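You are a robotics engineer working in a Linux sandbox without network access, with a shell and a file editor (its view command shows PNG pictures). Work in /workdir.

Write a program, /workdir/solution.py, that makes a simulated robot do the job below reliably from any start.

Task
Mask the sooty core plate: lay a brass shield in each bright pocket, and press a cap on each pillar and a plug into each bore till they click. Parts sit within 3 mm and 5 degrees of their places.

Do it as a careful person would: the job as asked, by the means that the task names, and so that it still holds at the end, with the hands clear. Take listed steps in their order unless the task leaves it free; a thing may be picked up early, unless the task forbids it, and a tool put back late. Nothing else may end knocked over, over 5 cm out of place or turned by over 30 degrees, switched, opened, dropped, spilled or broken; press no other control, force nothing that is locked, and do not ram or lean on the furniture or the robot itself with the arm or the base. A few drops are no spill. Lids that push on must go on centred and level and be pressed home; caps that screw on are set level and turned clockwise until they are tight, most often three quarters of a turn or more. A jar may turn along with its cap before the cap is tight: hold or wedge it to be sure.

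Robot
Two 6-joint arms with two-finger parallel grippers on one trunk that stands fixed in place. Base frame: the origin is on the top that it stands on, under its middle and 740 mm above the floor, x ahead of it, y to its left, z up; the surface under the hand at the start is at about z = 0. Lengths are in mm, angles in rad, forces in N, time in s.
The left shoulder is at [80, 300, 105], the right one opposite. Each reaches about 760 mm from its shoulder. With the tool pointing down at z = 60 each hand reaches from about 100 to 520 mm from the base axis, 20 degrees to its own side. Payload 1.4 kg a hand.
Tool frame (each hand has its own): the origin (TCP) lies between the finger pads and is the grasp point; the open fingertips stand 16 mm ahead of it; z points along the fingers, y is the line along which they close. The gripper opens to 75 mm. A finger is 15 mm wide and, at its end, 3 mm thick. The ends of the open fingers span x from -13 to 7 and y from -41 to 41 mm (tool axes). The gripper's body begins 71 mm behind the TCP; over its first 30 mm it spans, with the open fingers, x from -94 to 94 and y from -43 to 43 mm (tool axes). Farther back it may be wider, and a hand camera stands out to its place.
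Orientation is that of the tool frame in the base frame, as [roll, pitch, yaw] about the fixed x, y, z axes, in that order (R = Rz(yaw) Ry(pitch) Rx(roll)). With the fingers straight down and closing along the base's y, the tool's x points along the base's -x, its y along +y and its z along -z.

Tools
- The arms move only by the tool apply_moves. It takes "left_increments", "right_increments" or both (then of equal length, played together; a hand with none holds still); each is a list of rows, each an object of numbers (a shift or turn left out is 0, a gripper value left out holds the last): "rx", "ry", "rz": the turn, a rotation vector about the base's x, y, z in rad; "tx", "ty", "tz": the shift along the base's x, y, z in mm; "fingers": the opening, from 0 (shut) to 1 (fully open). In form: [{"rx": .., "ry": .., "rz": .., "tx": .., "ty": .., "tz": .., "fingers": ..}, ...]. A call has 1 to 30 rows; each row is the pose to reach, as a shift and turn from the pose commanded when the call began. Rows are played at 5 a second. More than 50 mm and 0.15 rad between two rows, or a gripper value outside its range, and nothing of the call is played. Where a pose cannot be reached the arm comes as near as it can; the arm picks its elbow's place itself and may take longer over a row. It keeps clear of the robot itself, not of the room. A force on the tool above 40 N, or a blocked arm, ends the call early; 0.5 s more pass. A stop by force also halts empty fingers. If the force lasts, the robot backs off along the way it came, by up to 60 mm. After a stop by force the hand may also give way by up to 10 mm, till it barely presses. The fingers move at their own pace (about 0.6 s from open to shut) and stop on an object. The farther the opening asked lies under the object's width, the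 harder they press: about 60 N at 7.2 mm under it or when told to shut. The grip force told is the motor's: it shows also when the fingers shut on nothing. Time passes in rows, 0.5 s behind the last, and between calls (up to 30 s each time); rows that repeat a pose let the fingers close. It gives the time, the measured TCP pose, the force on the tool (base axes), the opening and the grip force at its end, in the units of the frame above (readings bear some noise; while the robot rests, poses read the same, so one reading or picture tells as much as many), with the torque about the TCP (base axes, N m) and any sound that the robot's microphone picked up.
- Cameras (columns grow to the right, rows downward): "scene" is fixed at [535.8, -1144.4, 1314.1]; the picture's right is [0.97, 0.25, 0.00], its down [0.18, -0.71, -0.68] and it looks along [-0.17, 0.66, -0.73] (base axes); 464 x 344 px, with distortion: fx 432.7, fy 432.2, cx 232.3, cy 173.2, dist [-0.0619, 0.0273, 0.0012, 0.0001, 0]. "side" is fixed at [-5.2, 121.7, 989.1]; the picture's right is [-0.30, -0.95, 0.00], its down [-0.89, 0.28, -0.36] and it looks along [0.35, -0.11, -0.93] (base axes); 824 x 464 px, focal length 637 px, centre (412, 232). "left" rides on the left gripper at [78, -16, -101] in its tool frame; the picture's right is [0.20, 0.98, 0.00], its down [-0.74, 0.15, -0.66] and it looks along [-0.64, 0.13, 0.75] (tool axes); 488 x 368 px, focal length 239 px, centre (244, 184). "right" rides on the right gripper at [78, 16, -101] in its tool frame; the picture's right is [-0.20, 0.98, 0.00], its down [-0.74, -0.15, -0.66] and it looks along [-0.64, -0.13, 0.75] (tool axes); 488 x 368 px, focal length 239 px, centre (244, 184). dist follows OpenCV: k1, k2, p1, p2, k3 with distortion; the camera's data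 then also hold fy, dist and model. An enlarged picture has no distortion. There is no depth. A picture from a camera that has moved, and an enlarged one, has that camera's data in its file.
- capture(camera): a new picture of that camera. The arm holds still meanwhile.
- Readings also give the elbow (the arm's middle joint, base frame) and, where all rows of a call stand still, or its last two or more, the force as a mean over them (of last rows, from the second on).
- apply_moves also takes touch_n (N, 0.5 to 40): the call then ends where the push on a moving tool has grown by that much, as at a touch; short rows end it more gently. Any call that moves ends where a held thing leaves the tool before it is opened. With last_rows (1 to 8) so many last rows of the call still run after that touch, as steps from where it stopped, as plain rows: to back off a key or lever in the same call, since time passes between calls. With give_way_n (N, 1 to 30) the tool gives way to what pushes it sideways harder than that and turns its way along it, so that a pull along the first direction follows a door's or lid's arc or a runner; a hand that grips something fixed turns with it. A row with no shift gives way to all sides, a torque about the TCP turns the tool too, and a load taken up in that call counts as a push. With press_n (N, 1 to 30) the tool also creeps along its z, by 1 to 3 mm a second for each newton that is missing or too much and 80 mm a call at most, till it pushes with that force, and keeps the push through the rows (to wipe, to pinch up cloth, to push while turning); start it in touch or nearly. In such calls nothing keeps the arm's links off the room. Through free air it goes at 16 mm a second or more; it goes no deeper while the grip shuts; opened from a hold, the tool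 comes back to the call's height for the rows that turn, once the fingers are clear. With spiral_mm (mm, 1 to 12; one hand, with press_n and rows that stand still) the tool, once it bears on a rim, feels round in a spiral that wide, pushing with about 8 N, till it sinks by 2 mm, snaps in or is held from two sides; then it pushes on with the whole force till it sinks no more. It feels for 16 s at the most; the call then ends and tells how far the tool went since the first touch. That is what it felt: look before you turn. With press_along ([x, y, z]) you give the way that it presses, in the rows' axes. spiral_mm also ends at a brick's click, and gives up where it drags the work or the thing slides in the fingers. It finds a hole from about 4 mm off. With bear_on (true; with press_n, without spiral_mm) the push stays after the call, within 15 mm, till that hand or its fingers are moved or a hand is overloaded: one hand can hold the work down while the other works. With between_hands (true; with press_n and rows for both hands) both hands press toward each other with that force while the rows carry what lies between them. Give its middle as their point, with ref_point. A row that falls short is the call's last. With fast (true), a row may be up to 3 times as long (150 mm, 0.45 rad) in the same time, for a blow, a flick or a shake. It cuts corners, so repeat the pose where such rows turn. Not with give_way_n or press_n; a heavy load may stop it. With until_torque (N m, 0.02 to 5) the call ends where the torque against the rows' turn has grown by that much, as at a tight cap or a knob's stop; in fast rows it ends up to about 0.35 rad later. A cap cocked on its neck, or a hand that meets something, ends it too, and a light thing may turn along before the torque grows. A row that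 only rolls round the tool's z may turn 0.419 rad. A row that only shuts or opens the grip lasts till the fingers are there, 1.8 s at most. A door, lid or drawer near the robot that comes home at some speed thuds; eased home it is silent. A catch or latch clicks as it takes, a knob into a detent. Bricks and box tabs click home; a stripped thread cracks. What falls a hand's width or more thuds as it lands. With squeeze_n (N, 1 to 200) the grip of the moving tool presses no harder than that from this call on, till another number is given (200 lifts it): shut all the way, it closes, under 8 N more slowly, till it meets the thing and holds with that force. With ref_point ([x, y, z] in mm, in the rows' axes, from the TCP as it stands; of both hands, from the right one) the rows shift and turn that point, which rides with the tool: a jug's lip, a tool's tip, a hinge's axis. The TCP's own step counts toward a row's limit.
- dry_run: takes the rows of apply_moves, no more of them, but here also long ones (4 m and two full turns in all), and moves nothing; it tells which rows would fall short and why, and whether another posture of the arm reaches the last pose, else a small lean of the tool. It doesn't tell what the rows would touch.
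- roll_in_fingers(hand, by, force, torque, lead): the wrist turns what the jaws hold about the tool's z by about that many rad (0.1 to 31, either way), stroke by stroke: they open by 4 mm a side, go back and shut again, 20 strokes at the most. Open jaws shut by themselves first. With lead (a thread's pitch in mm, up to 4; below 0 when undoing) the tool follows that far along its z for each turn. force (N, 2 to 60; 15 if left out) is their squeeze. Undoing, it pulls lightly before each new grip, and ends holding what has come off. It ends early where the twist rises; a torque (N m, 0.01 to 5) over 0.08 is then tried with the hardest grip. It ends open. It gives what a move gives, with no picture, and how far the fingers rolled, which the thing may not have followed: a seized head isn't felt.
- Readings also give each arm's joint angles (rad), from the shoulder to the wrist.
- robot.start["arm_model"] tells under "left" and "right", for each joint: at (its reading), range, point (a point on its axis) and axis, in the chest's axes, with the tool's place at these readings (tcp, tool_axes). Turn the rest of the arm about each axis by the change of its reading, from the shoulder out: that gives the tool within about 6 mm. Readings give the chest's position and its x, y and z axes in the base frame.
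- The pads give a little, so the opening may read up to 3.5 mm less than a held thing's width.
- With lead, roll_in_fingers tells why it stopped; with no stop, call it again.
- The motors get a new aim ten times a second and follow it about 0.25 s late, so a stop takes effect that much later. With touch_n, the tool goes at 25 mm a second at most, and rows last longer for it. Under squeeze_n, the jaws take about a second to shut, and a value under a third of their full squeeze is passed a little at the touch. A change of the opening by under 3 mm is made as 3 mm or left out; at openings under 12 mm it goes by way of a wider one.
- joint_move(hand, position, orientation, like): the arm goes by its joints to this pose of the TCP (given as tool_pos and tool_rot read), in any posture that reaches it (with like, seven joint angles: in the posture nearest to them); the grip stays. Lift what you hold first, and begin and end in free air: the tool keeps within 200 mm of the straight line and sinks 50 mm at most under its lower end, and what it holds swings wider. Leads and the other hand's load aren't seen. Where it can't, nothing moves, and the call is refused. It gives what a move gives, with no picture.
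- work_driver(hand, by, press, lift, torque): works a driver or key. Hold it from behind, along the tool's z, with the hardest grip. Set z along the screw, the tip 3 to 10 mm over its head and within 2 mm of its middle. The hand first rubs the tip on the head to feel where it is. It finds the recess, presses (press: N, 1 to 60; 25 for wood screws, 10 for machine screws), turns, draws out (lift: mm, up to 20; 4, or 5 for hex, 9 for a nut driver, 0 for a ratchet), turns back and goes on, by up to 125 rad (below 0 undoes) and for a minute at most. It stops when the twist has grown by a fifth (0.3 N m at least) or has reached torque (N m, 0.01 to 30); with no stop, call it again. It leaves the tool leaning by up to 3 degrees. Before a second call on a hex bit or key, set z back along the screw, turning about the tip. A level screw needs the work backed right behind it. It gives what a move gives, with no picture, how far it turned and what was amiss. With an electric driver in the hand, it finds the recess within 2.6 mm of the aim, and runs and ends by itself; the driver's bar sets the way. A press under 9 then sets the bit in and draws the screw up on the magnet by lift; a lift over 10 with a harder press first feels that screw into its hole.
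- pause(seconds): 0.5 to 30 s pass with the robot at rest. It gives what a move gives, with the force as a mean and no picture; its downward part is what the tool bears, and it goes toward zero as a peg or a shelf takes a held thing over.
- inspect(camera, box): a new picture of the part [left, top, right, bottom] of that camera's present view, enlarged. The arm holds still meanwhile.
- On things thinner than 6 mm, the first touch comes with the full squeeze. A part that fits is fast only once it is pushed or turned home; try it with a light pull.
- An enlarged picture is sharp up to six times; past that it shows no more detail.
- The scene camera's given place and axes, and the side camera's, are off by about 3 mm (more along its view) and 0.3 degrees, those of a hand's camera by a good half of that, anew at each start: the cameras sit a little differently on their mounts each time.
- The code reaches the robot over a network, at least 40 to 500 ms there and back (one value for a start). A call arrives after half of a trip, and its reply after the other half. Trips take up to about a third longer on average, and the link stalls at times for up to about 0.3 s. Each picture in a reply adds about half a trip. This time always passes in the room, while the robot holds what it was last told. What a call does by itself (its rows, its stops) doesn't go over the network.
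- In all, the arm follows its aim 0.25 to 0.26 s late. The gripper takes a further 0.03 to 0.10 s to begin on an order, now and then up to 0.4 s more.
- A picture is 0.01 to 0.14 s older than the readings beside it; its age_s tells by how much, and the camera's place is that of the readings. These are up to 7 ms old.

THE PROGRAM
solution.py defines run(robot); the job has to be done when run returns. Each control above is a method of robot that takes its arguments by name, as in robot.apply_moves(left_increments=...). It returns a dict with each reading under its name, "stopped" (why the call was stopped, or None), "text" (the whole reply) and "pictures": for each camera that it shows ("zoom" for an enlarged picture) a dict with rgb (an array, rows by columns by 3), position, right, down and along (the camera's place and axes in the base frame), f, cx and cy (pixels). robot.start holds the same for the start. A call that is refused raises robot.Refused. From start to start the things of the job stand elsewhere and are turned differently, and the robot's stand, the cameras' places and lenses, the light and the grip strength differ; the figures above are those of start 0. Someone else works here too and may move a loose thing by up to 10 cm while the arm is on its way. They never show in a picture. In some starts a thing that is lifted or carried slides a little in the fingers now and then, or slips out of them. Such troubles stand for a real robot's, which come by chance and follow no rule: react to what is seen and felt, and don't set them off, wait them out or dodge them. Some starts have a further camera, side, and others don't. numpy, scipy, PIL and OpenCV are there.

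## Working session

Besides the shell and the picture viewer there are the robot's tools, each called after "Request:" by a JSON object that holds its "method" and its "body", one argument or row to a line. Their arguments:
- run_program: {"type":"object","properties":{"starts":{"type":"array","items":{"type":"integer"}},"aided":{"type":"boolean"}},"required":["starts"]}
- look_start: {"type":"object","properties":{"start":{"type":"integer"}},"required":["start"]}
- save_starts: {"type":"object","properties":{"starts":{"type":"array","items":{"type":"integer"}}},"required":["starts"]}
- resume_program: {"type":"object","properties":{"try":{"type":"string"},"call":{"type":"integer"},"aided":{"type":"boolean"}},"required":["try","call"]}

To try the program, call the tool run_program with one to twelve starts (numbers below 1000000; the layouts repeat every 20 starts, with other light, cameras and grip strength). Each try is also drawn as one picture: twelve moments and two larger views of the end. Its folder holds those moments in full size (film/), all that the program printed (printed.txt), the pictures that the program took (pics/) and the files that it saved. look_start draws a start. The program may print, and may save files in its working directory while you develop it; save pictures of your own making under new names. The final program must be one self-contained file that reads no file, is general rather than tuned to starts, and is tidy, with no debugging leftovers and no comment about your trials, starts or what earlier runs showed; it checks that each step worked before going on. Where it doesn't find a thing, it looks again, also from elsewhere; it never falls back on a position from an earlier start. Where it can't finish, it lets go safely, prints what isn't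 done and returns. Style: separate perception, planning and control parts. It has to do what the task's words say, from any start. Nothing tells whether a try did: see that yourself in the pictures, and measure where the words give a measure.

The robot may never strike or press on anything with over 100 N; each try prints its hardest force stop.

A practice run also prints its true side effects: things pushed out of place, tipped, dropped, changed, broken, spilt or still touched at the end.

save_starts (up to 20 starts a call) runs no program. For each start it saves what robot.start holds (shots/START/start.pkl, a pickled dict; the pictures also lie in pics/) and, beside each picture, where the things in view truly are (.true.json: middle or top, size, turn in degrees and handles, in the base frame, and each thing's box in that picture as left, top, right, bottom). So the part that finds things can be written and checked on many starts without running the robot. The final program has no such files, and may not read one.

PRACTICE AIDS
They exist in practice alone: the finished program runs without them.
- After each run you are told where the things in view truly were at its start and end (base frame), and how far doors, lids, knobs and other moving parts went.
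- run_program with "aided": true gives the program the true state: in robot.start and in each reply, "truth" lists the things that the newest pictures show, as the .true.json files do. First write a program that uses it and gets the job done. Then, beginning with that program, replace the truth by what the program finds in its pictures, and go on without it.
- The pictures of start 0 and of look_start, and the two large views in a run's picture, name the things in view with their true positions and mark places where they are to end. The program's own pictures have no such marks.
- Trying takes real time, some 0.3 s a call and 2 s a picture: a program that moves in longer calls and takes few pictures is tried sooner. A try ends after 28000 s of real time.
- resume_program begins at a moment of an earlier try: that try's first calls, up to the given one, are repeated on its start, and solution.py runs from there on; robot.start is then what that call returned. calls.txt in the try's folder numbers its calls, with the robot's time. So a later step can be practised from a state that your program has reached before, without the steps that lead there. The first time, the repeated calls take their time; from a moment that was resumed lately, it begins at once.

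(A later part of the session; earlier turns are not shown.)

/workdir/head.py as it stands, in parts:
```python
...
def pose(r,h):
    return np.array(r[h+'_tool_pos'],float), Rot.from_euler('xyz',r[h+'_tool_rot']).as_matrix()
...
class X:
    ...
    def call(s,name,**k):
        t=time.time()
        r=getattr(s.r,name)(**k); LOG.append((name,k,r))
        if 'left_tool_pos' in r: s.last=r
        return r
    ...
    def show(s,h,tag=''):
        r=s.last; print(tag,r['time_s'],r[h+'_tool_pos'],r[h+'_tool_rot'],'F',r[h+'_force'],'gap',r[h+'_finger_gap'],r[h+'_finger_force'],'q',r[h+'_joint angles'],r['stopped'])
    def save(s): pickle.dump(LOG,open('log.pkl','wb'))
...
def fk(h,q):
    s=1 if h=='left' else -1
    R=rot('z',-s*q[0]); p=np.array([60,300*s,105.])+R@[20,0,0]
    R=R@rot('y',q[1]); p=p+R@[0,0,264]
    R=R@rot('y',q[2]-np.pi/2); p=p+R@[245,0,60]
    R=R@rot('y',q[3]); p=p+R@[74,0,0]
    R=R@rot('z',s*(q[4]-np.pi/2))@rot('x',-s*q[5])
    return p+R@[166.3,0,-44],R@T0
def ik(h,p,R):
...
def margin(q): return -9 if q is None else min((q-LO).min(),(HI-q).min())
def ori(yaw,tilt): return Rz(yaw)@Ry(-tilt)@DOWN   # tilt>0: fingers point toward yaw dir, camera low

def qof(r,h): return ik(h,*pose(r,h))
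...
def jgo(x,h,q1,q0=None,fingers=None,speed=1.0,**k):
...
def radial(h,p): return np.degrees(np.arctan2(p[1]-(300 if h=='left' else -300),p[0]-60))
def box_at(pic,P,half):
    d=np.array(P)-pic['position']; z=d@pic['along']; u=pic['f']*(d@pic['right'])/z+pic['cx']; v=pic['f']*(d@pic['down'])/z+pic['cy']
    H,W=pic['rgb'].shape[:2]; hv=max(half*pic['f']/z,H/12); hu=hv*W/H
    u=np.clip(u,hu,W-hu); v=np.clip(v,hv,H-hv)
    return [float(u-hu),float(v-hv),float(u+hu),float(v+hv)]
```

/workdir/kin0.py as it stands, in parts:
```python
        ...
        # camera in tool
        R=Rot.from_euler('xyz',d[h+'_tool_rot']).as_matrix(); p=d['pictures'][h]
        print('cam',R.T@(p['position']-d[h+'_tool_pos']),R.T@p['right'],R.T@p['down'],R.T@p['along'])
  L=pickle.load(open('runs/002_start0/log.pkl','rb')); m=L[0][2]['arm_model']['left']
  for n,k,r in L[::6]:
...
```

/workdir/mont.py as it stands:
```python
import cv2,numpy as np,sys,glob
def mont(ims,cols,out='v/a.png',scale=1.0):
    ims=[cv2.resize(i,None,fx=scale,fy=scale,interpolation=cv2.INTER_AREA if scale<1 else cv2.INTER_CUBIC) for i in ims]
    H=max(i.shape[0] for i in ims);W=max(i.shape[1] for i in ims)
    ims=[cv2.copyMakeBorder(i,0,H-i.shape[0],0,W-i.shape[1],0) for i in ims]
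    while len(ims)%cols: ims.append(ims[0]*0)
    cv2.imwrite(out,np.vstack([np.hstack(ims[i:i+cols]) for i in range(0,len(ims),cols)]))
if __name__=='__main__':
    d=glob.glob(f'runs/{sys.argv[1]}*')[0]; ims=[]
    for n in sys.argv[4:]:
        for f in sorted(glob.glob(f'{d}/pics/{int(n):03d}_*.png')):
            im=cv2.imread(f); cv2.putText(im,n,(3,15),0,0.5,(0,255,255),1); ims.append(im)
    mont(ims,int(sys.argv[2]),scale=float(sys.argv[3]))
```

View /workdir/v/a.png

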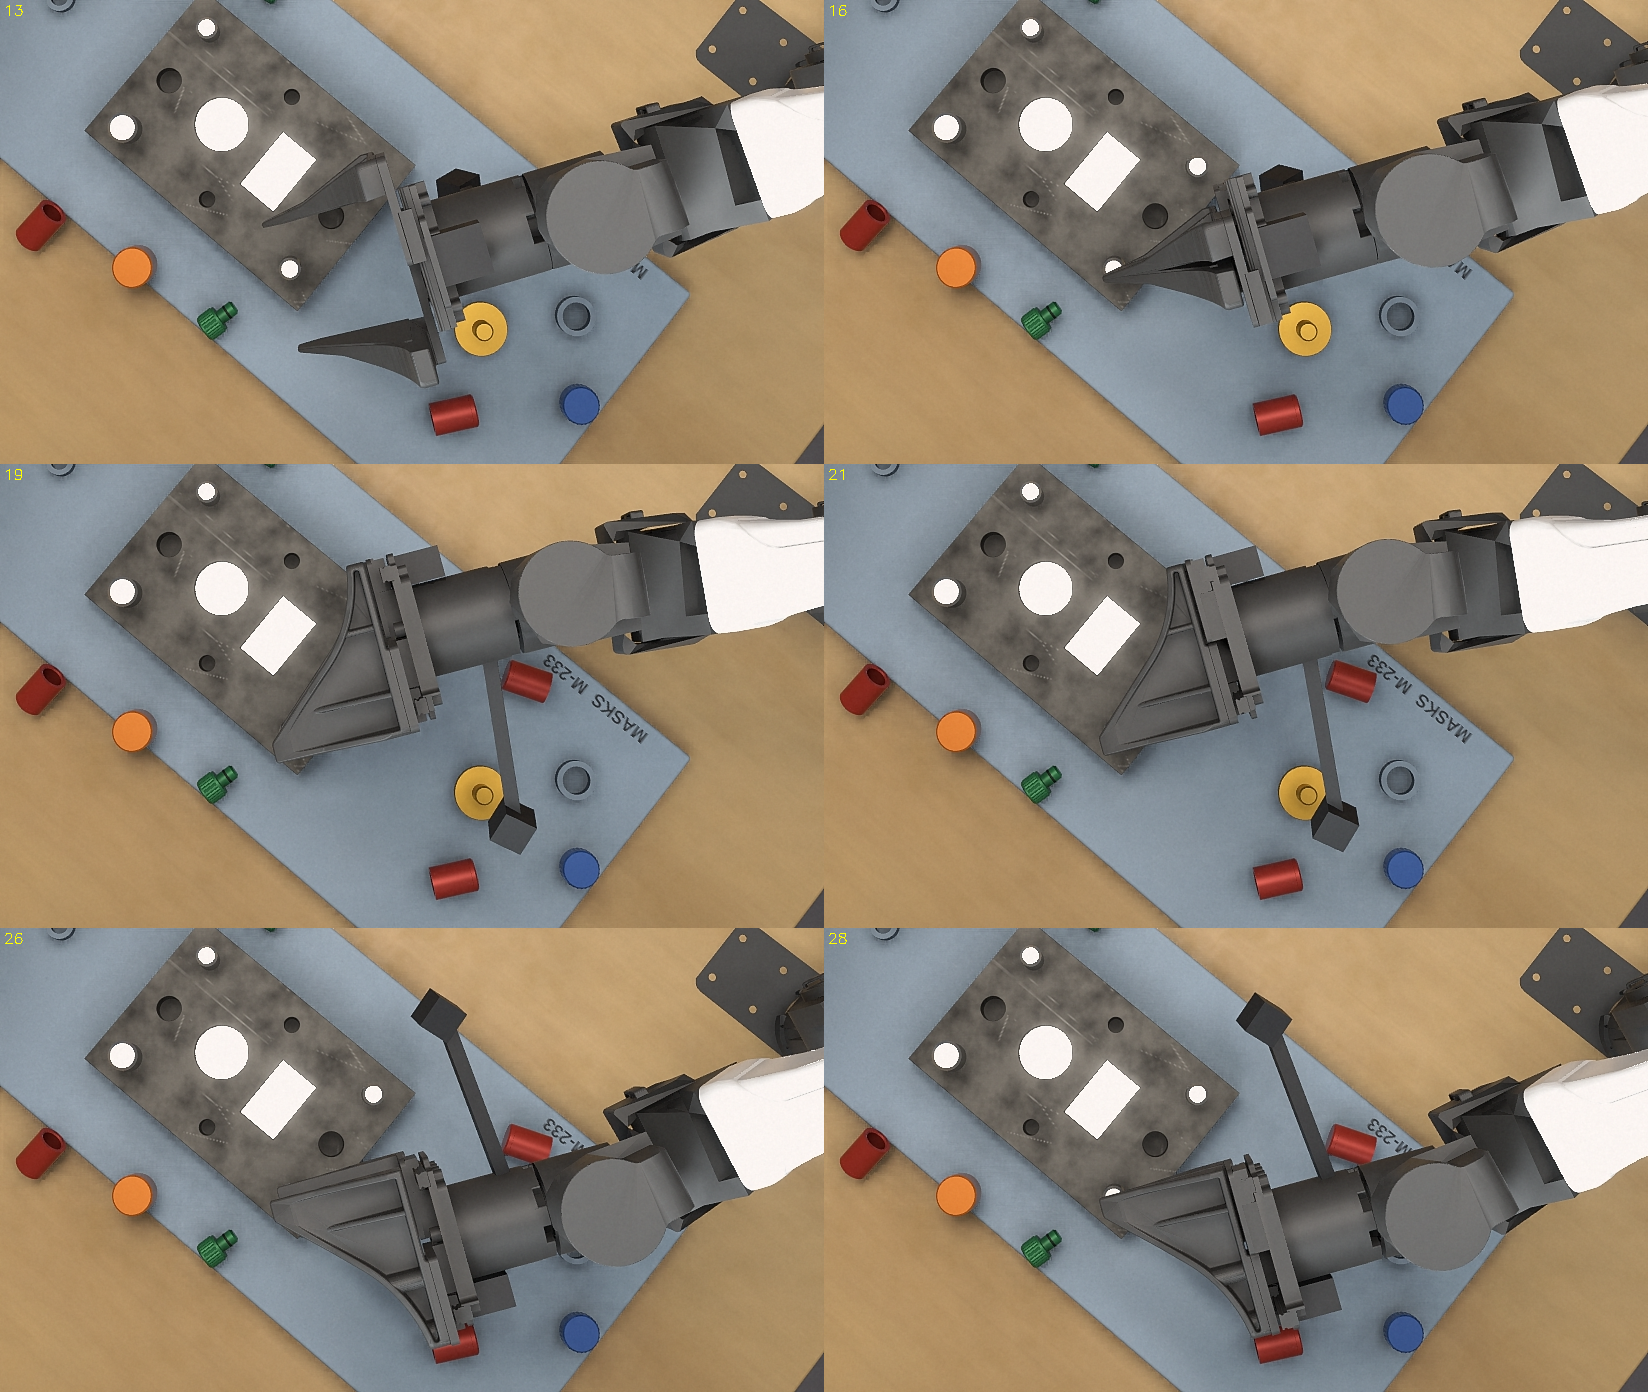

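View /workdir/v/b.png

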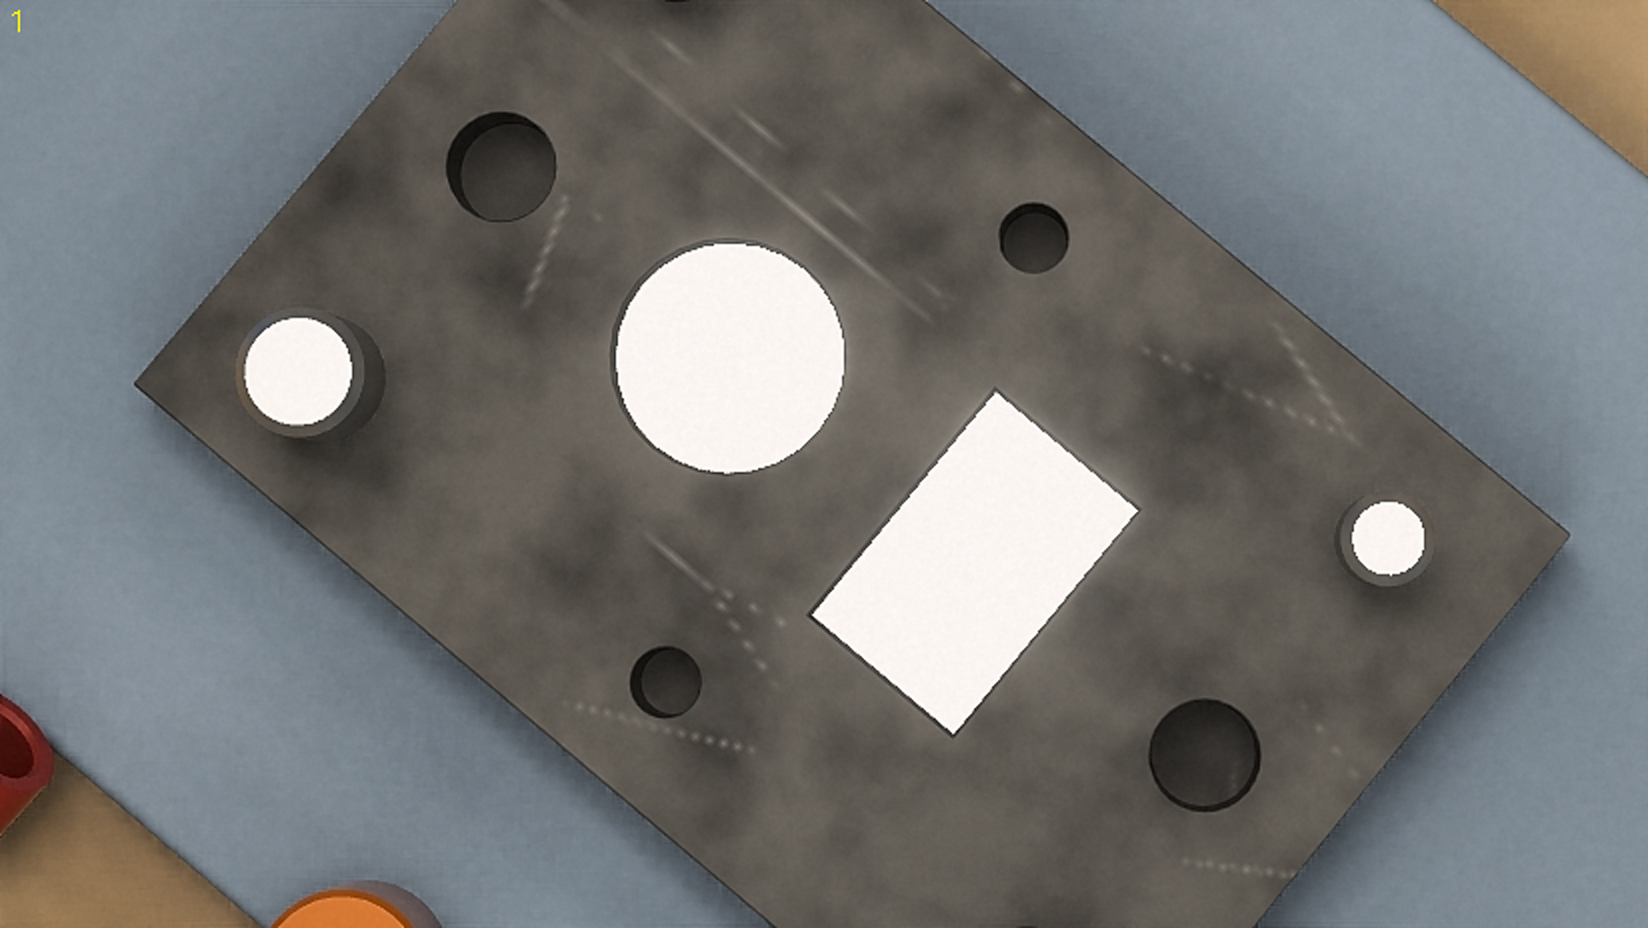

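```bash
cd /workdir; cat > ortho.py <<'E'
import cv2,numpy as np,pickle,glob
from head import *
from mont import mont
def load(run): return pickle.load(open(glob.glob(f'runs/{run}*')[0]+'/log.pkl','rb'))
def proj(p,P):
    d=P-p['position']; z=d@p['along']
    return np.stack([p['f']*(d@p['right'])/z+p['cx'],p['f']*(d@p['down'])/z+p['cy']],-1)
def ortho(p,o,ex,ey,ra,rb,res,grid=10):
    a,b=np.meshgrid(np.arange(*ra,1/res),np.arange(*rb,1/res))
    uv=proj(p,o+a[...,None]*ex+b[...,None]*ey).astype(np.float32)
    im=cv2.remap(p['rgb'][...,::-1],uv[...,0]-.5,uv[...,1]-.5,cv2.INTER_CUBIC).copy(); g=im.copy()
    if grid:
      for v in range(int(np.ceil(ra[0]/grid))*grid,ra[1],grid):
        u=int(round((v-ra[0])*res)); cv2.line(g,(u,0),(u,9999),(0,255,255) if v else (0,0,255),1)
        if v%(2*grid)==0: cv2.putText(im,str(v),(u+2,12),0,0.4,(0,0,255),1)
      for v in range(int(np.ceil(rb[0]/grid))*grid,rb[1],grid):
        u=int(round((v-rb[0])*res)); cv2.line(g,(0,u),(9999,u),(0,255,255) if v else (0,0,255),1)
        if v%(2*grid)==0: cv2.putText(im,str(v),(2,u-2),0,0.4,(0,0,255),1)
    return cv2.addWeighted(im,.75,g,.25,0)
if __name__=='__main__':
    L=load('003'); ims=[]
    for i in [21,28]:
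        p,R=pose(L[i-1][2],'left'); ims.append(ortho(L[i][2]['pictures']['zoom'],p,R[:,2],R[:,0],(-230,30),(-115,115),3.5))
    for i in [13,16]:
        p,R=pose(L[i-1][2],'left'); ims.append(ortho(L[i][2]['pictures']['zoom'],p-40*R[:,0],R[:,2],R[:,1],(-230,30),(-85,85),3.5))
    mont(ims,2)
E
python3 ortho.py
```

```text
Traceback (most recent call last):
  File "/workdir/ortho.py", line 23, in <module>
    p,R=pose(L[i-1][2],'left'); ims.append(ortho(L[i][2]['pictures']['zoom'],p,R[:,2],R[:,0],(-230,30),(-115,115),3.5))
        ~~~~^^^^^^^^^^^^^^^^^^
  File "/workdir/head.py", line 5, in pose
    return np.array(r[h+'_tool_pos'],float), Rot.from_euler('xyz',r[h+'_tool_rot']).as_matrix()
                    ~^^^^^^^^^^^^^^^
KeyError: 'left_tool_pos'
```

View /workdir/v/a.png

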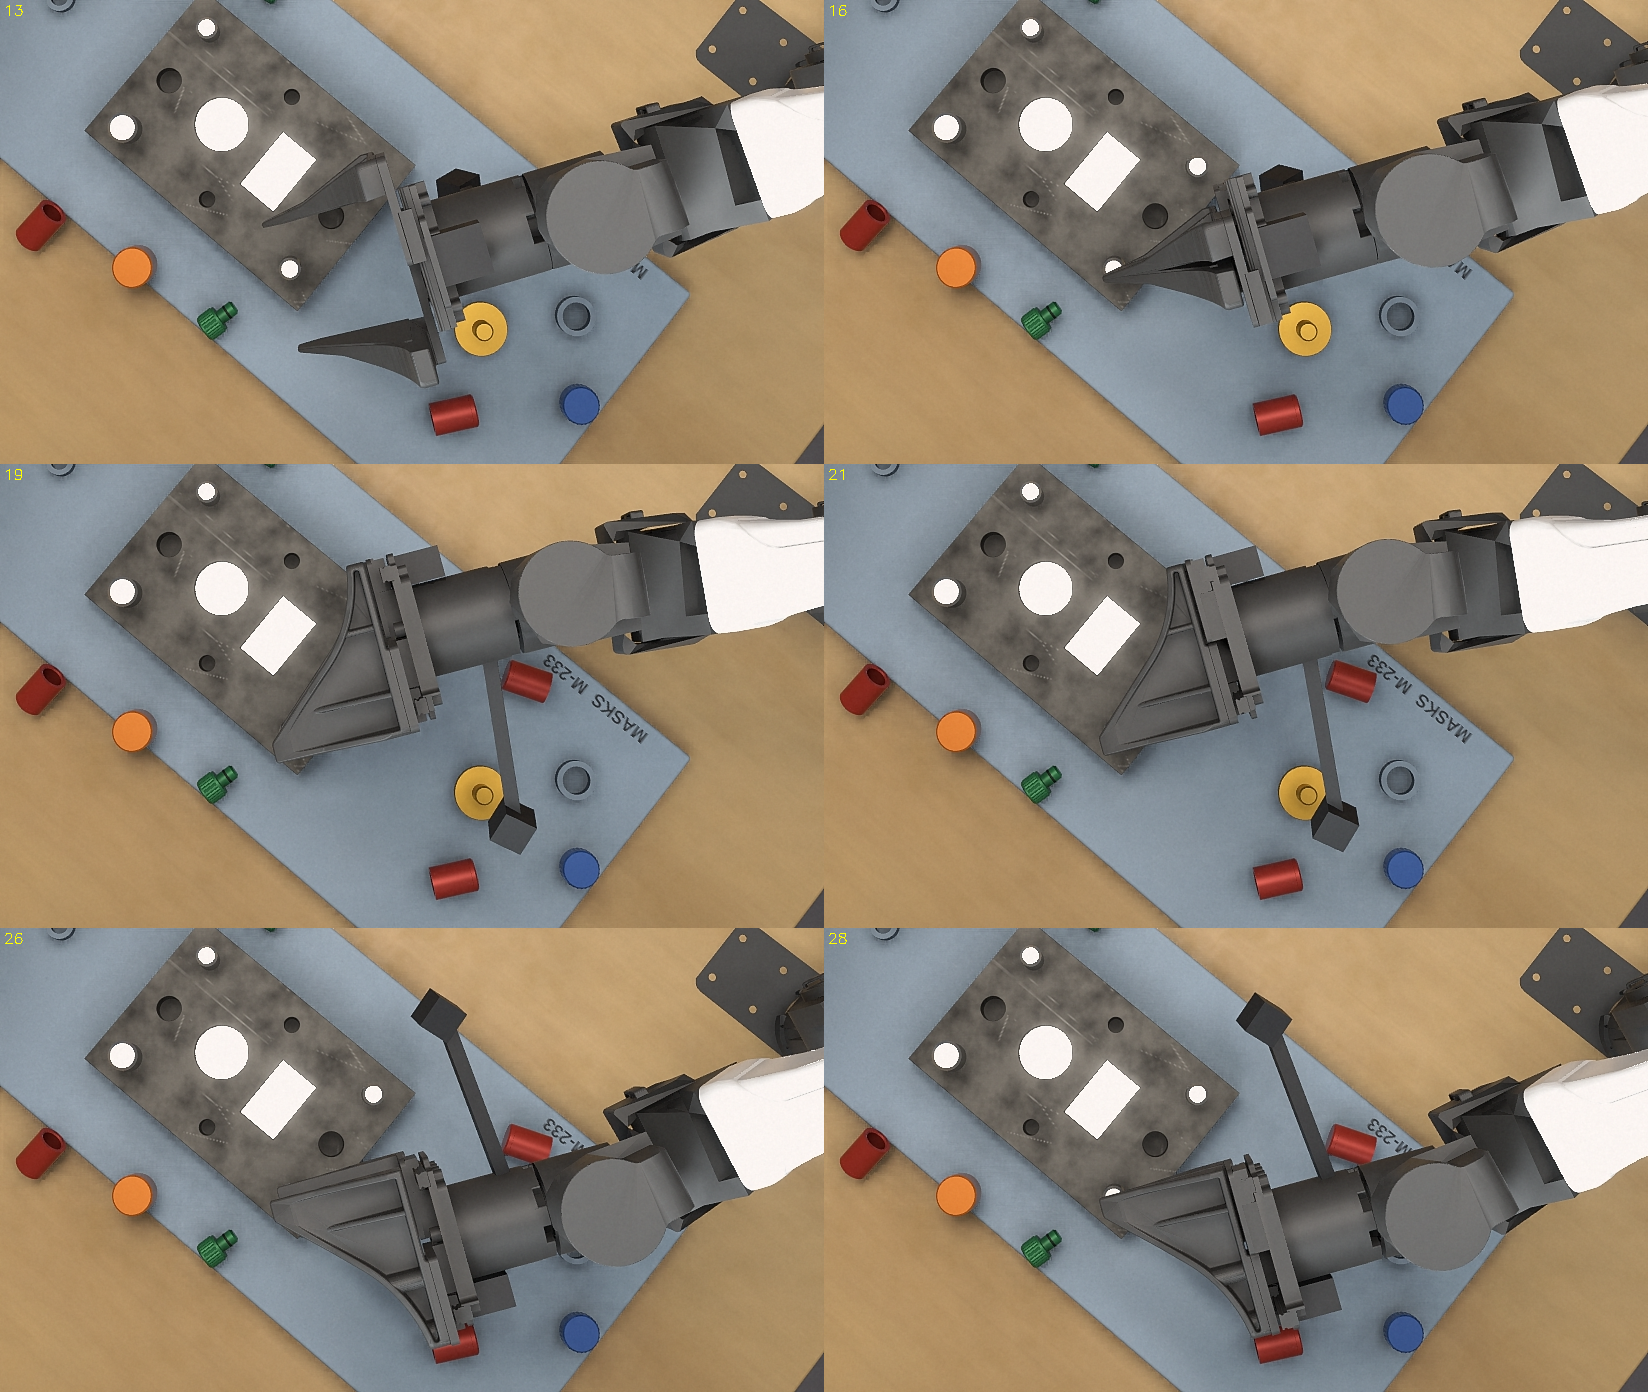

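```bash
cd /workdir; python3 - <<'E'
from ortho import *
L=load('003'); print([(i,n,list(r['pictures'])) for i,(n,k,r) in enumerate(L)][11:])
Z=[i for i,(n,k,r) in enumerate(L) if n=='inspect'][-6:]
ims=[]
for i in [Z[3],Z[5]]:
    p,R=pose(L[i-1][2],'left'); ims.append(ortho(L[i][2]['pictures']['zoom'],p,R[:,2],R[:,0],(-200,30),(-115,105),3.5))
for i in Z[:2]:
    p,R=pose(L[i-1][2],'left'); ims.append(ortho(L[i][2]['pictures']['zoom'],p-40*R[:,0],R[:,2],R[:,1],(-200,30),(-85,85),3.5))
mont(ims,2)
E
```

```text
[(11, 'inspect', ['zoom']), (12, 'apply_moves', []), (13, 'inspect', ['zoom']), (14, 'apply_moves', []), (15, 'inspect', ['zoom']), (16, 'capture', ['left']), (17, 'apply_moves', []), (18, 'inspect', ['zoom']), (19, 'apply_moves', []), (20, 'inspect', ['zoom']), (21, 'capture', ['left']), (22, 'apply_moves', []), (23, 'inspect', ['zoom']), (24, 'apply_moves', []), (25, 'inspect', ['zoom']), (26, 'capture', ['left'])]
```

View /workdir/v/a.png

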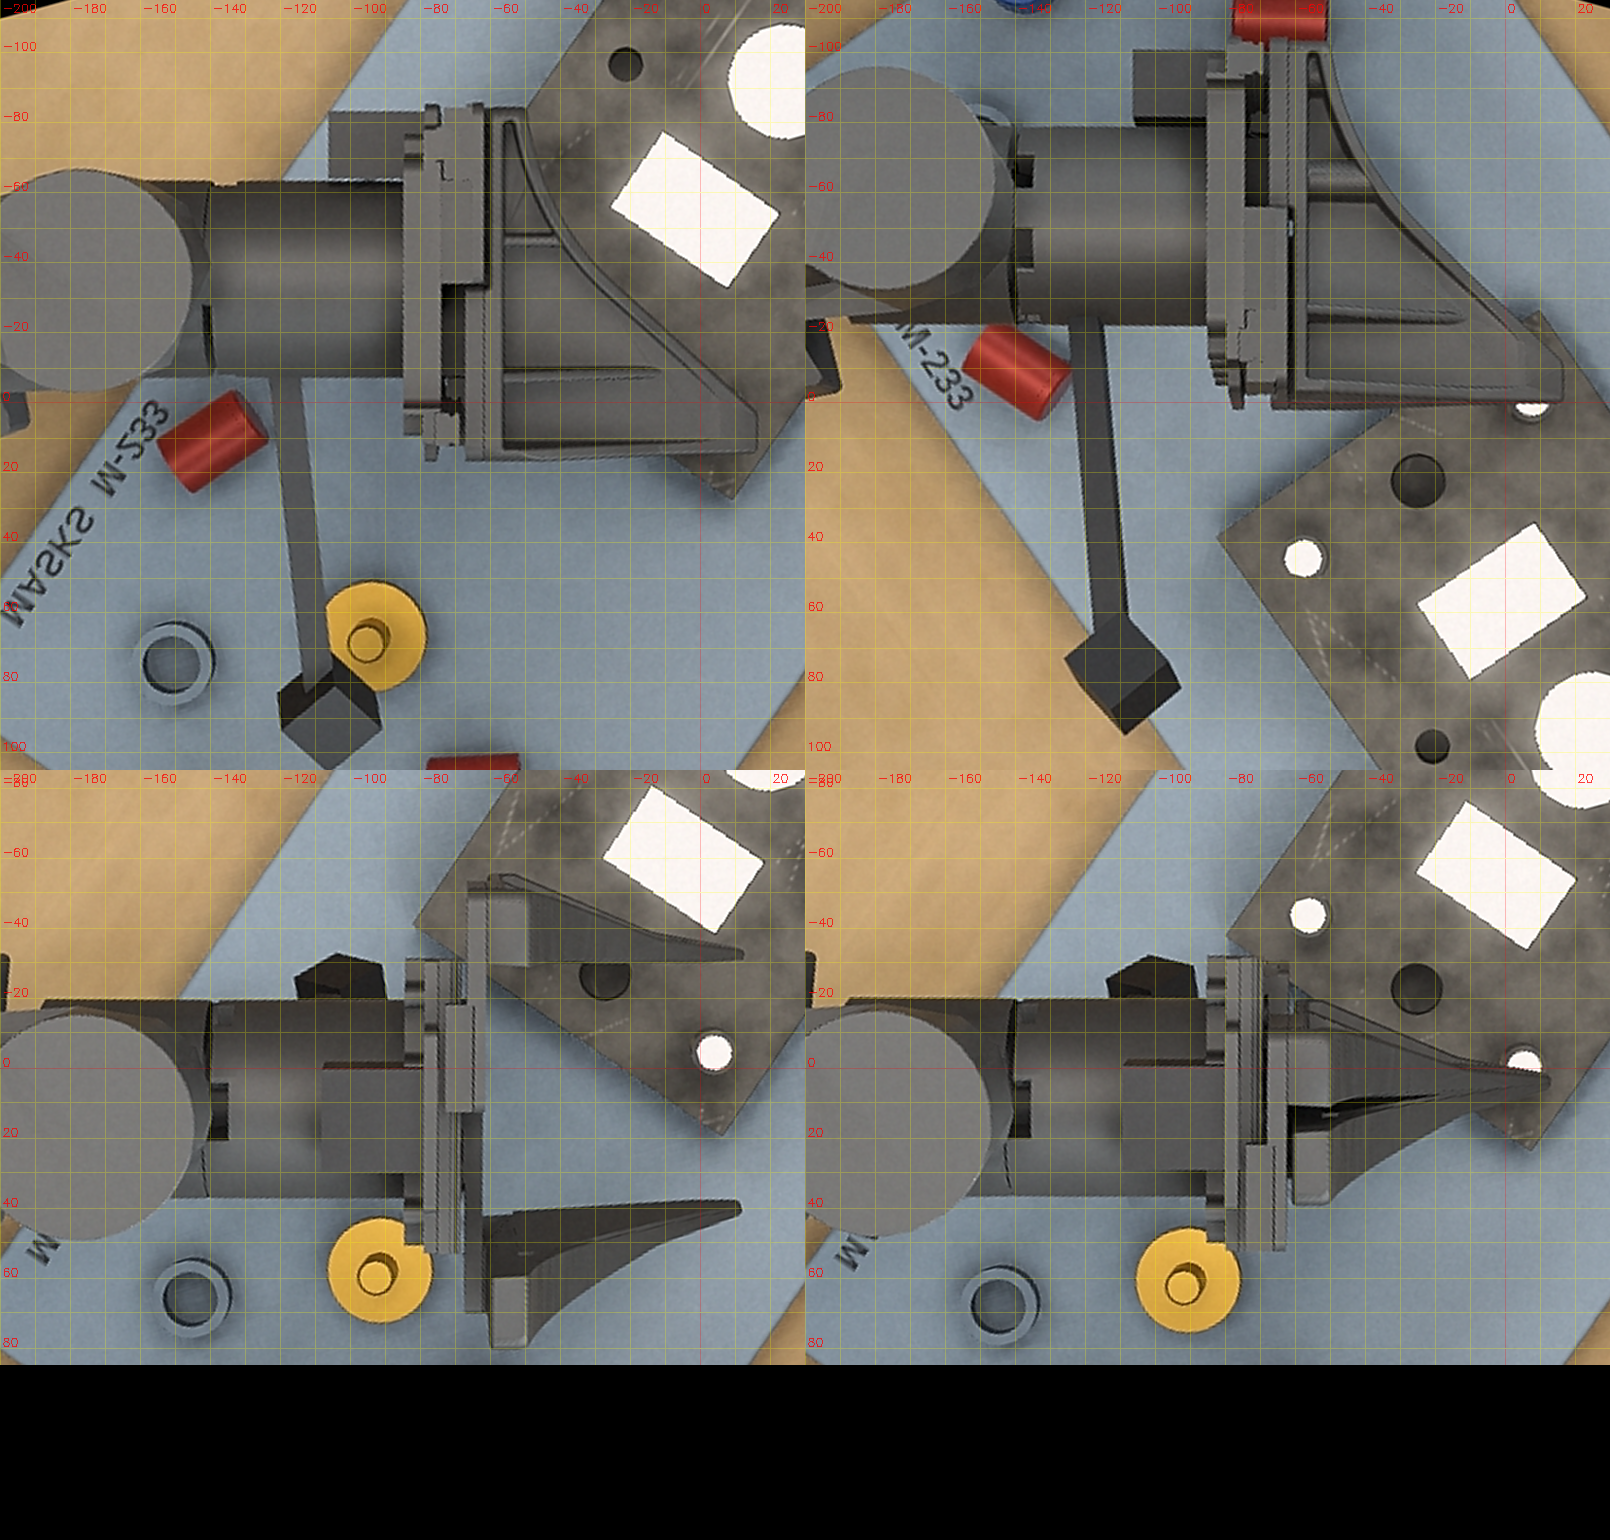

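```bash
cd /workdir; cat runs/003_start1/calls.txt | tail -20 | tr '\n' ';'
```

```text
7 0.8 s inspect;8 0.9 s inspect;9 1.0 s inspect;10 1.2 s inspect;11 1.3 s inspect;12 4.7 s apply_moves;13 4.8 s inspect;14 6.2 s apply_moves;15 6.2 s inspect;16 6.4 s capture;17 9.6 s apply_moves;18 9.7 s inspect;19 11.0 s apply_moves;20 11.1 s inspect;21 11.2 s capture;22 16.9 s apply_moves;23 16.9 s inspect;24 18.3 s apply_moves;25 18.4 s inspect;26 18.5 s capture;
```

```bash
cd /workdir; cat head.py > solution.py; cat >> solution.py <<'E'
CAM={'left':np.array([77.6,-16.1,-100.6]),'right':np.array([77.6,16.1,-100.6])}
def run(robot):
    x=X(robot)
    T=robot.start['truth']
    c=np.array([t for t in T if 'plate' in t['name']][0]['centre'])
    rng=np.random.default_rng(1)
    for h in ['left','right']:
        home=qof(robot.start,h)
        s=1 if h=='left' else -1
        up=ik(h,np.array([330,300*s,190.]),ori(0,20)); jgo(x,h,up,fingers=0.4)
        Q=[]
        while len(Q)<16:
            tilt=rng.uniform(-35,30); yaw=radial(h,c)+rng.uniform(-125,125); R=ori(yaw,tilt)
            tgt=c+[rng.uniform(-30,30),rng.uniform(-50,50),0]
            d=R@np.array([-0.45,0.13*s,0.88]); dist=rng.uniform(190,300)
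            p=tgt-d*dist-R@CAM[h]
            q=ik(h,p,R)
            if margin(q)>0.06 and p[2]>105+max(0,-tilt)*0.6 and (p[1]*s>-130): Q.append(q)
        Q.sort(key=lambda q:q[5])
        for q in Q:
            q0=qof(x.last,h)
            low=min(fk(h,q0+(q-q0)*a)[0][2] for a in np.linspace(0,1,10))
            if low<105:
                m=(q0+q)/2; m[1]-=0.12; jgo(x,h,m)
            jgo(x,h,q); x.show(h)
            x.call('capture',camera=h)
            x.call('inspect',camera=h,box=[122,0,366,184])
        jgo(x,h,up); 
        jgo(x,h,ik(h,np.array([250,400*s,190.]),ori(20*s,20)))
    x.save()
E
```

```text
(no output)
```

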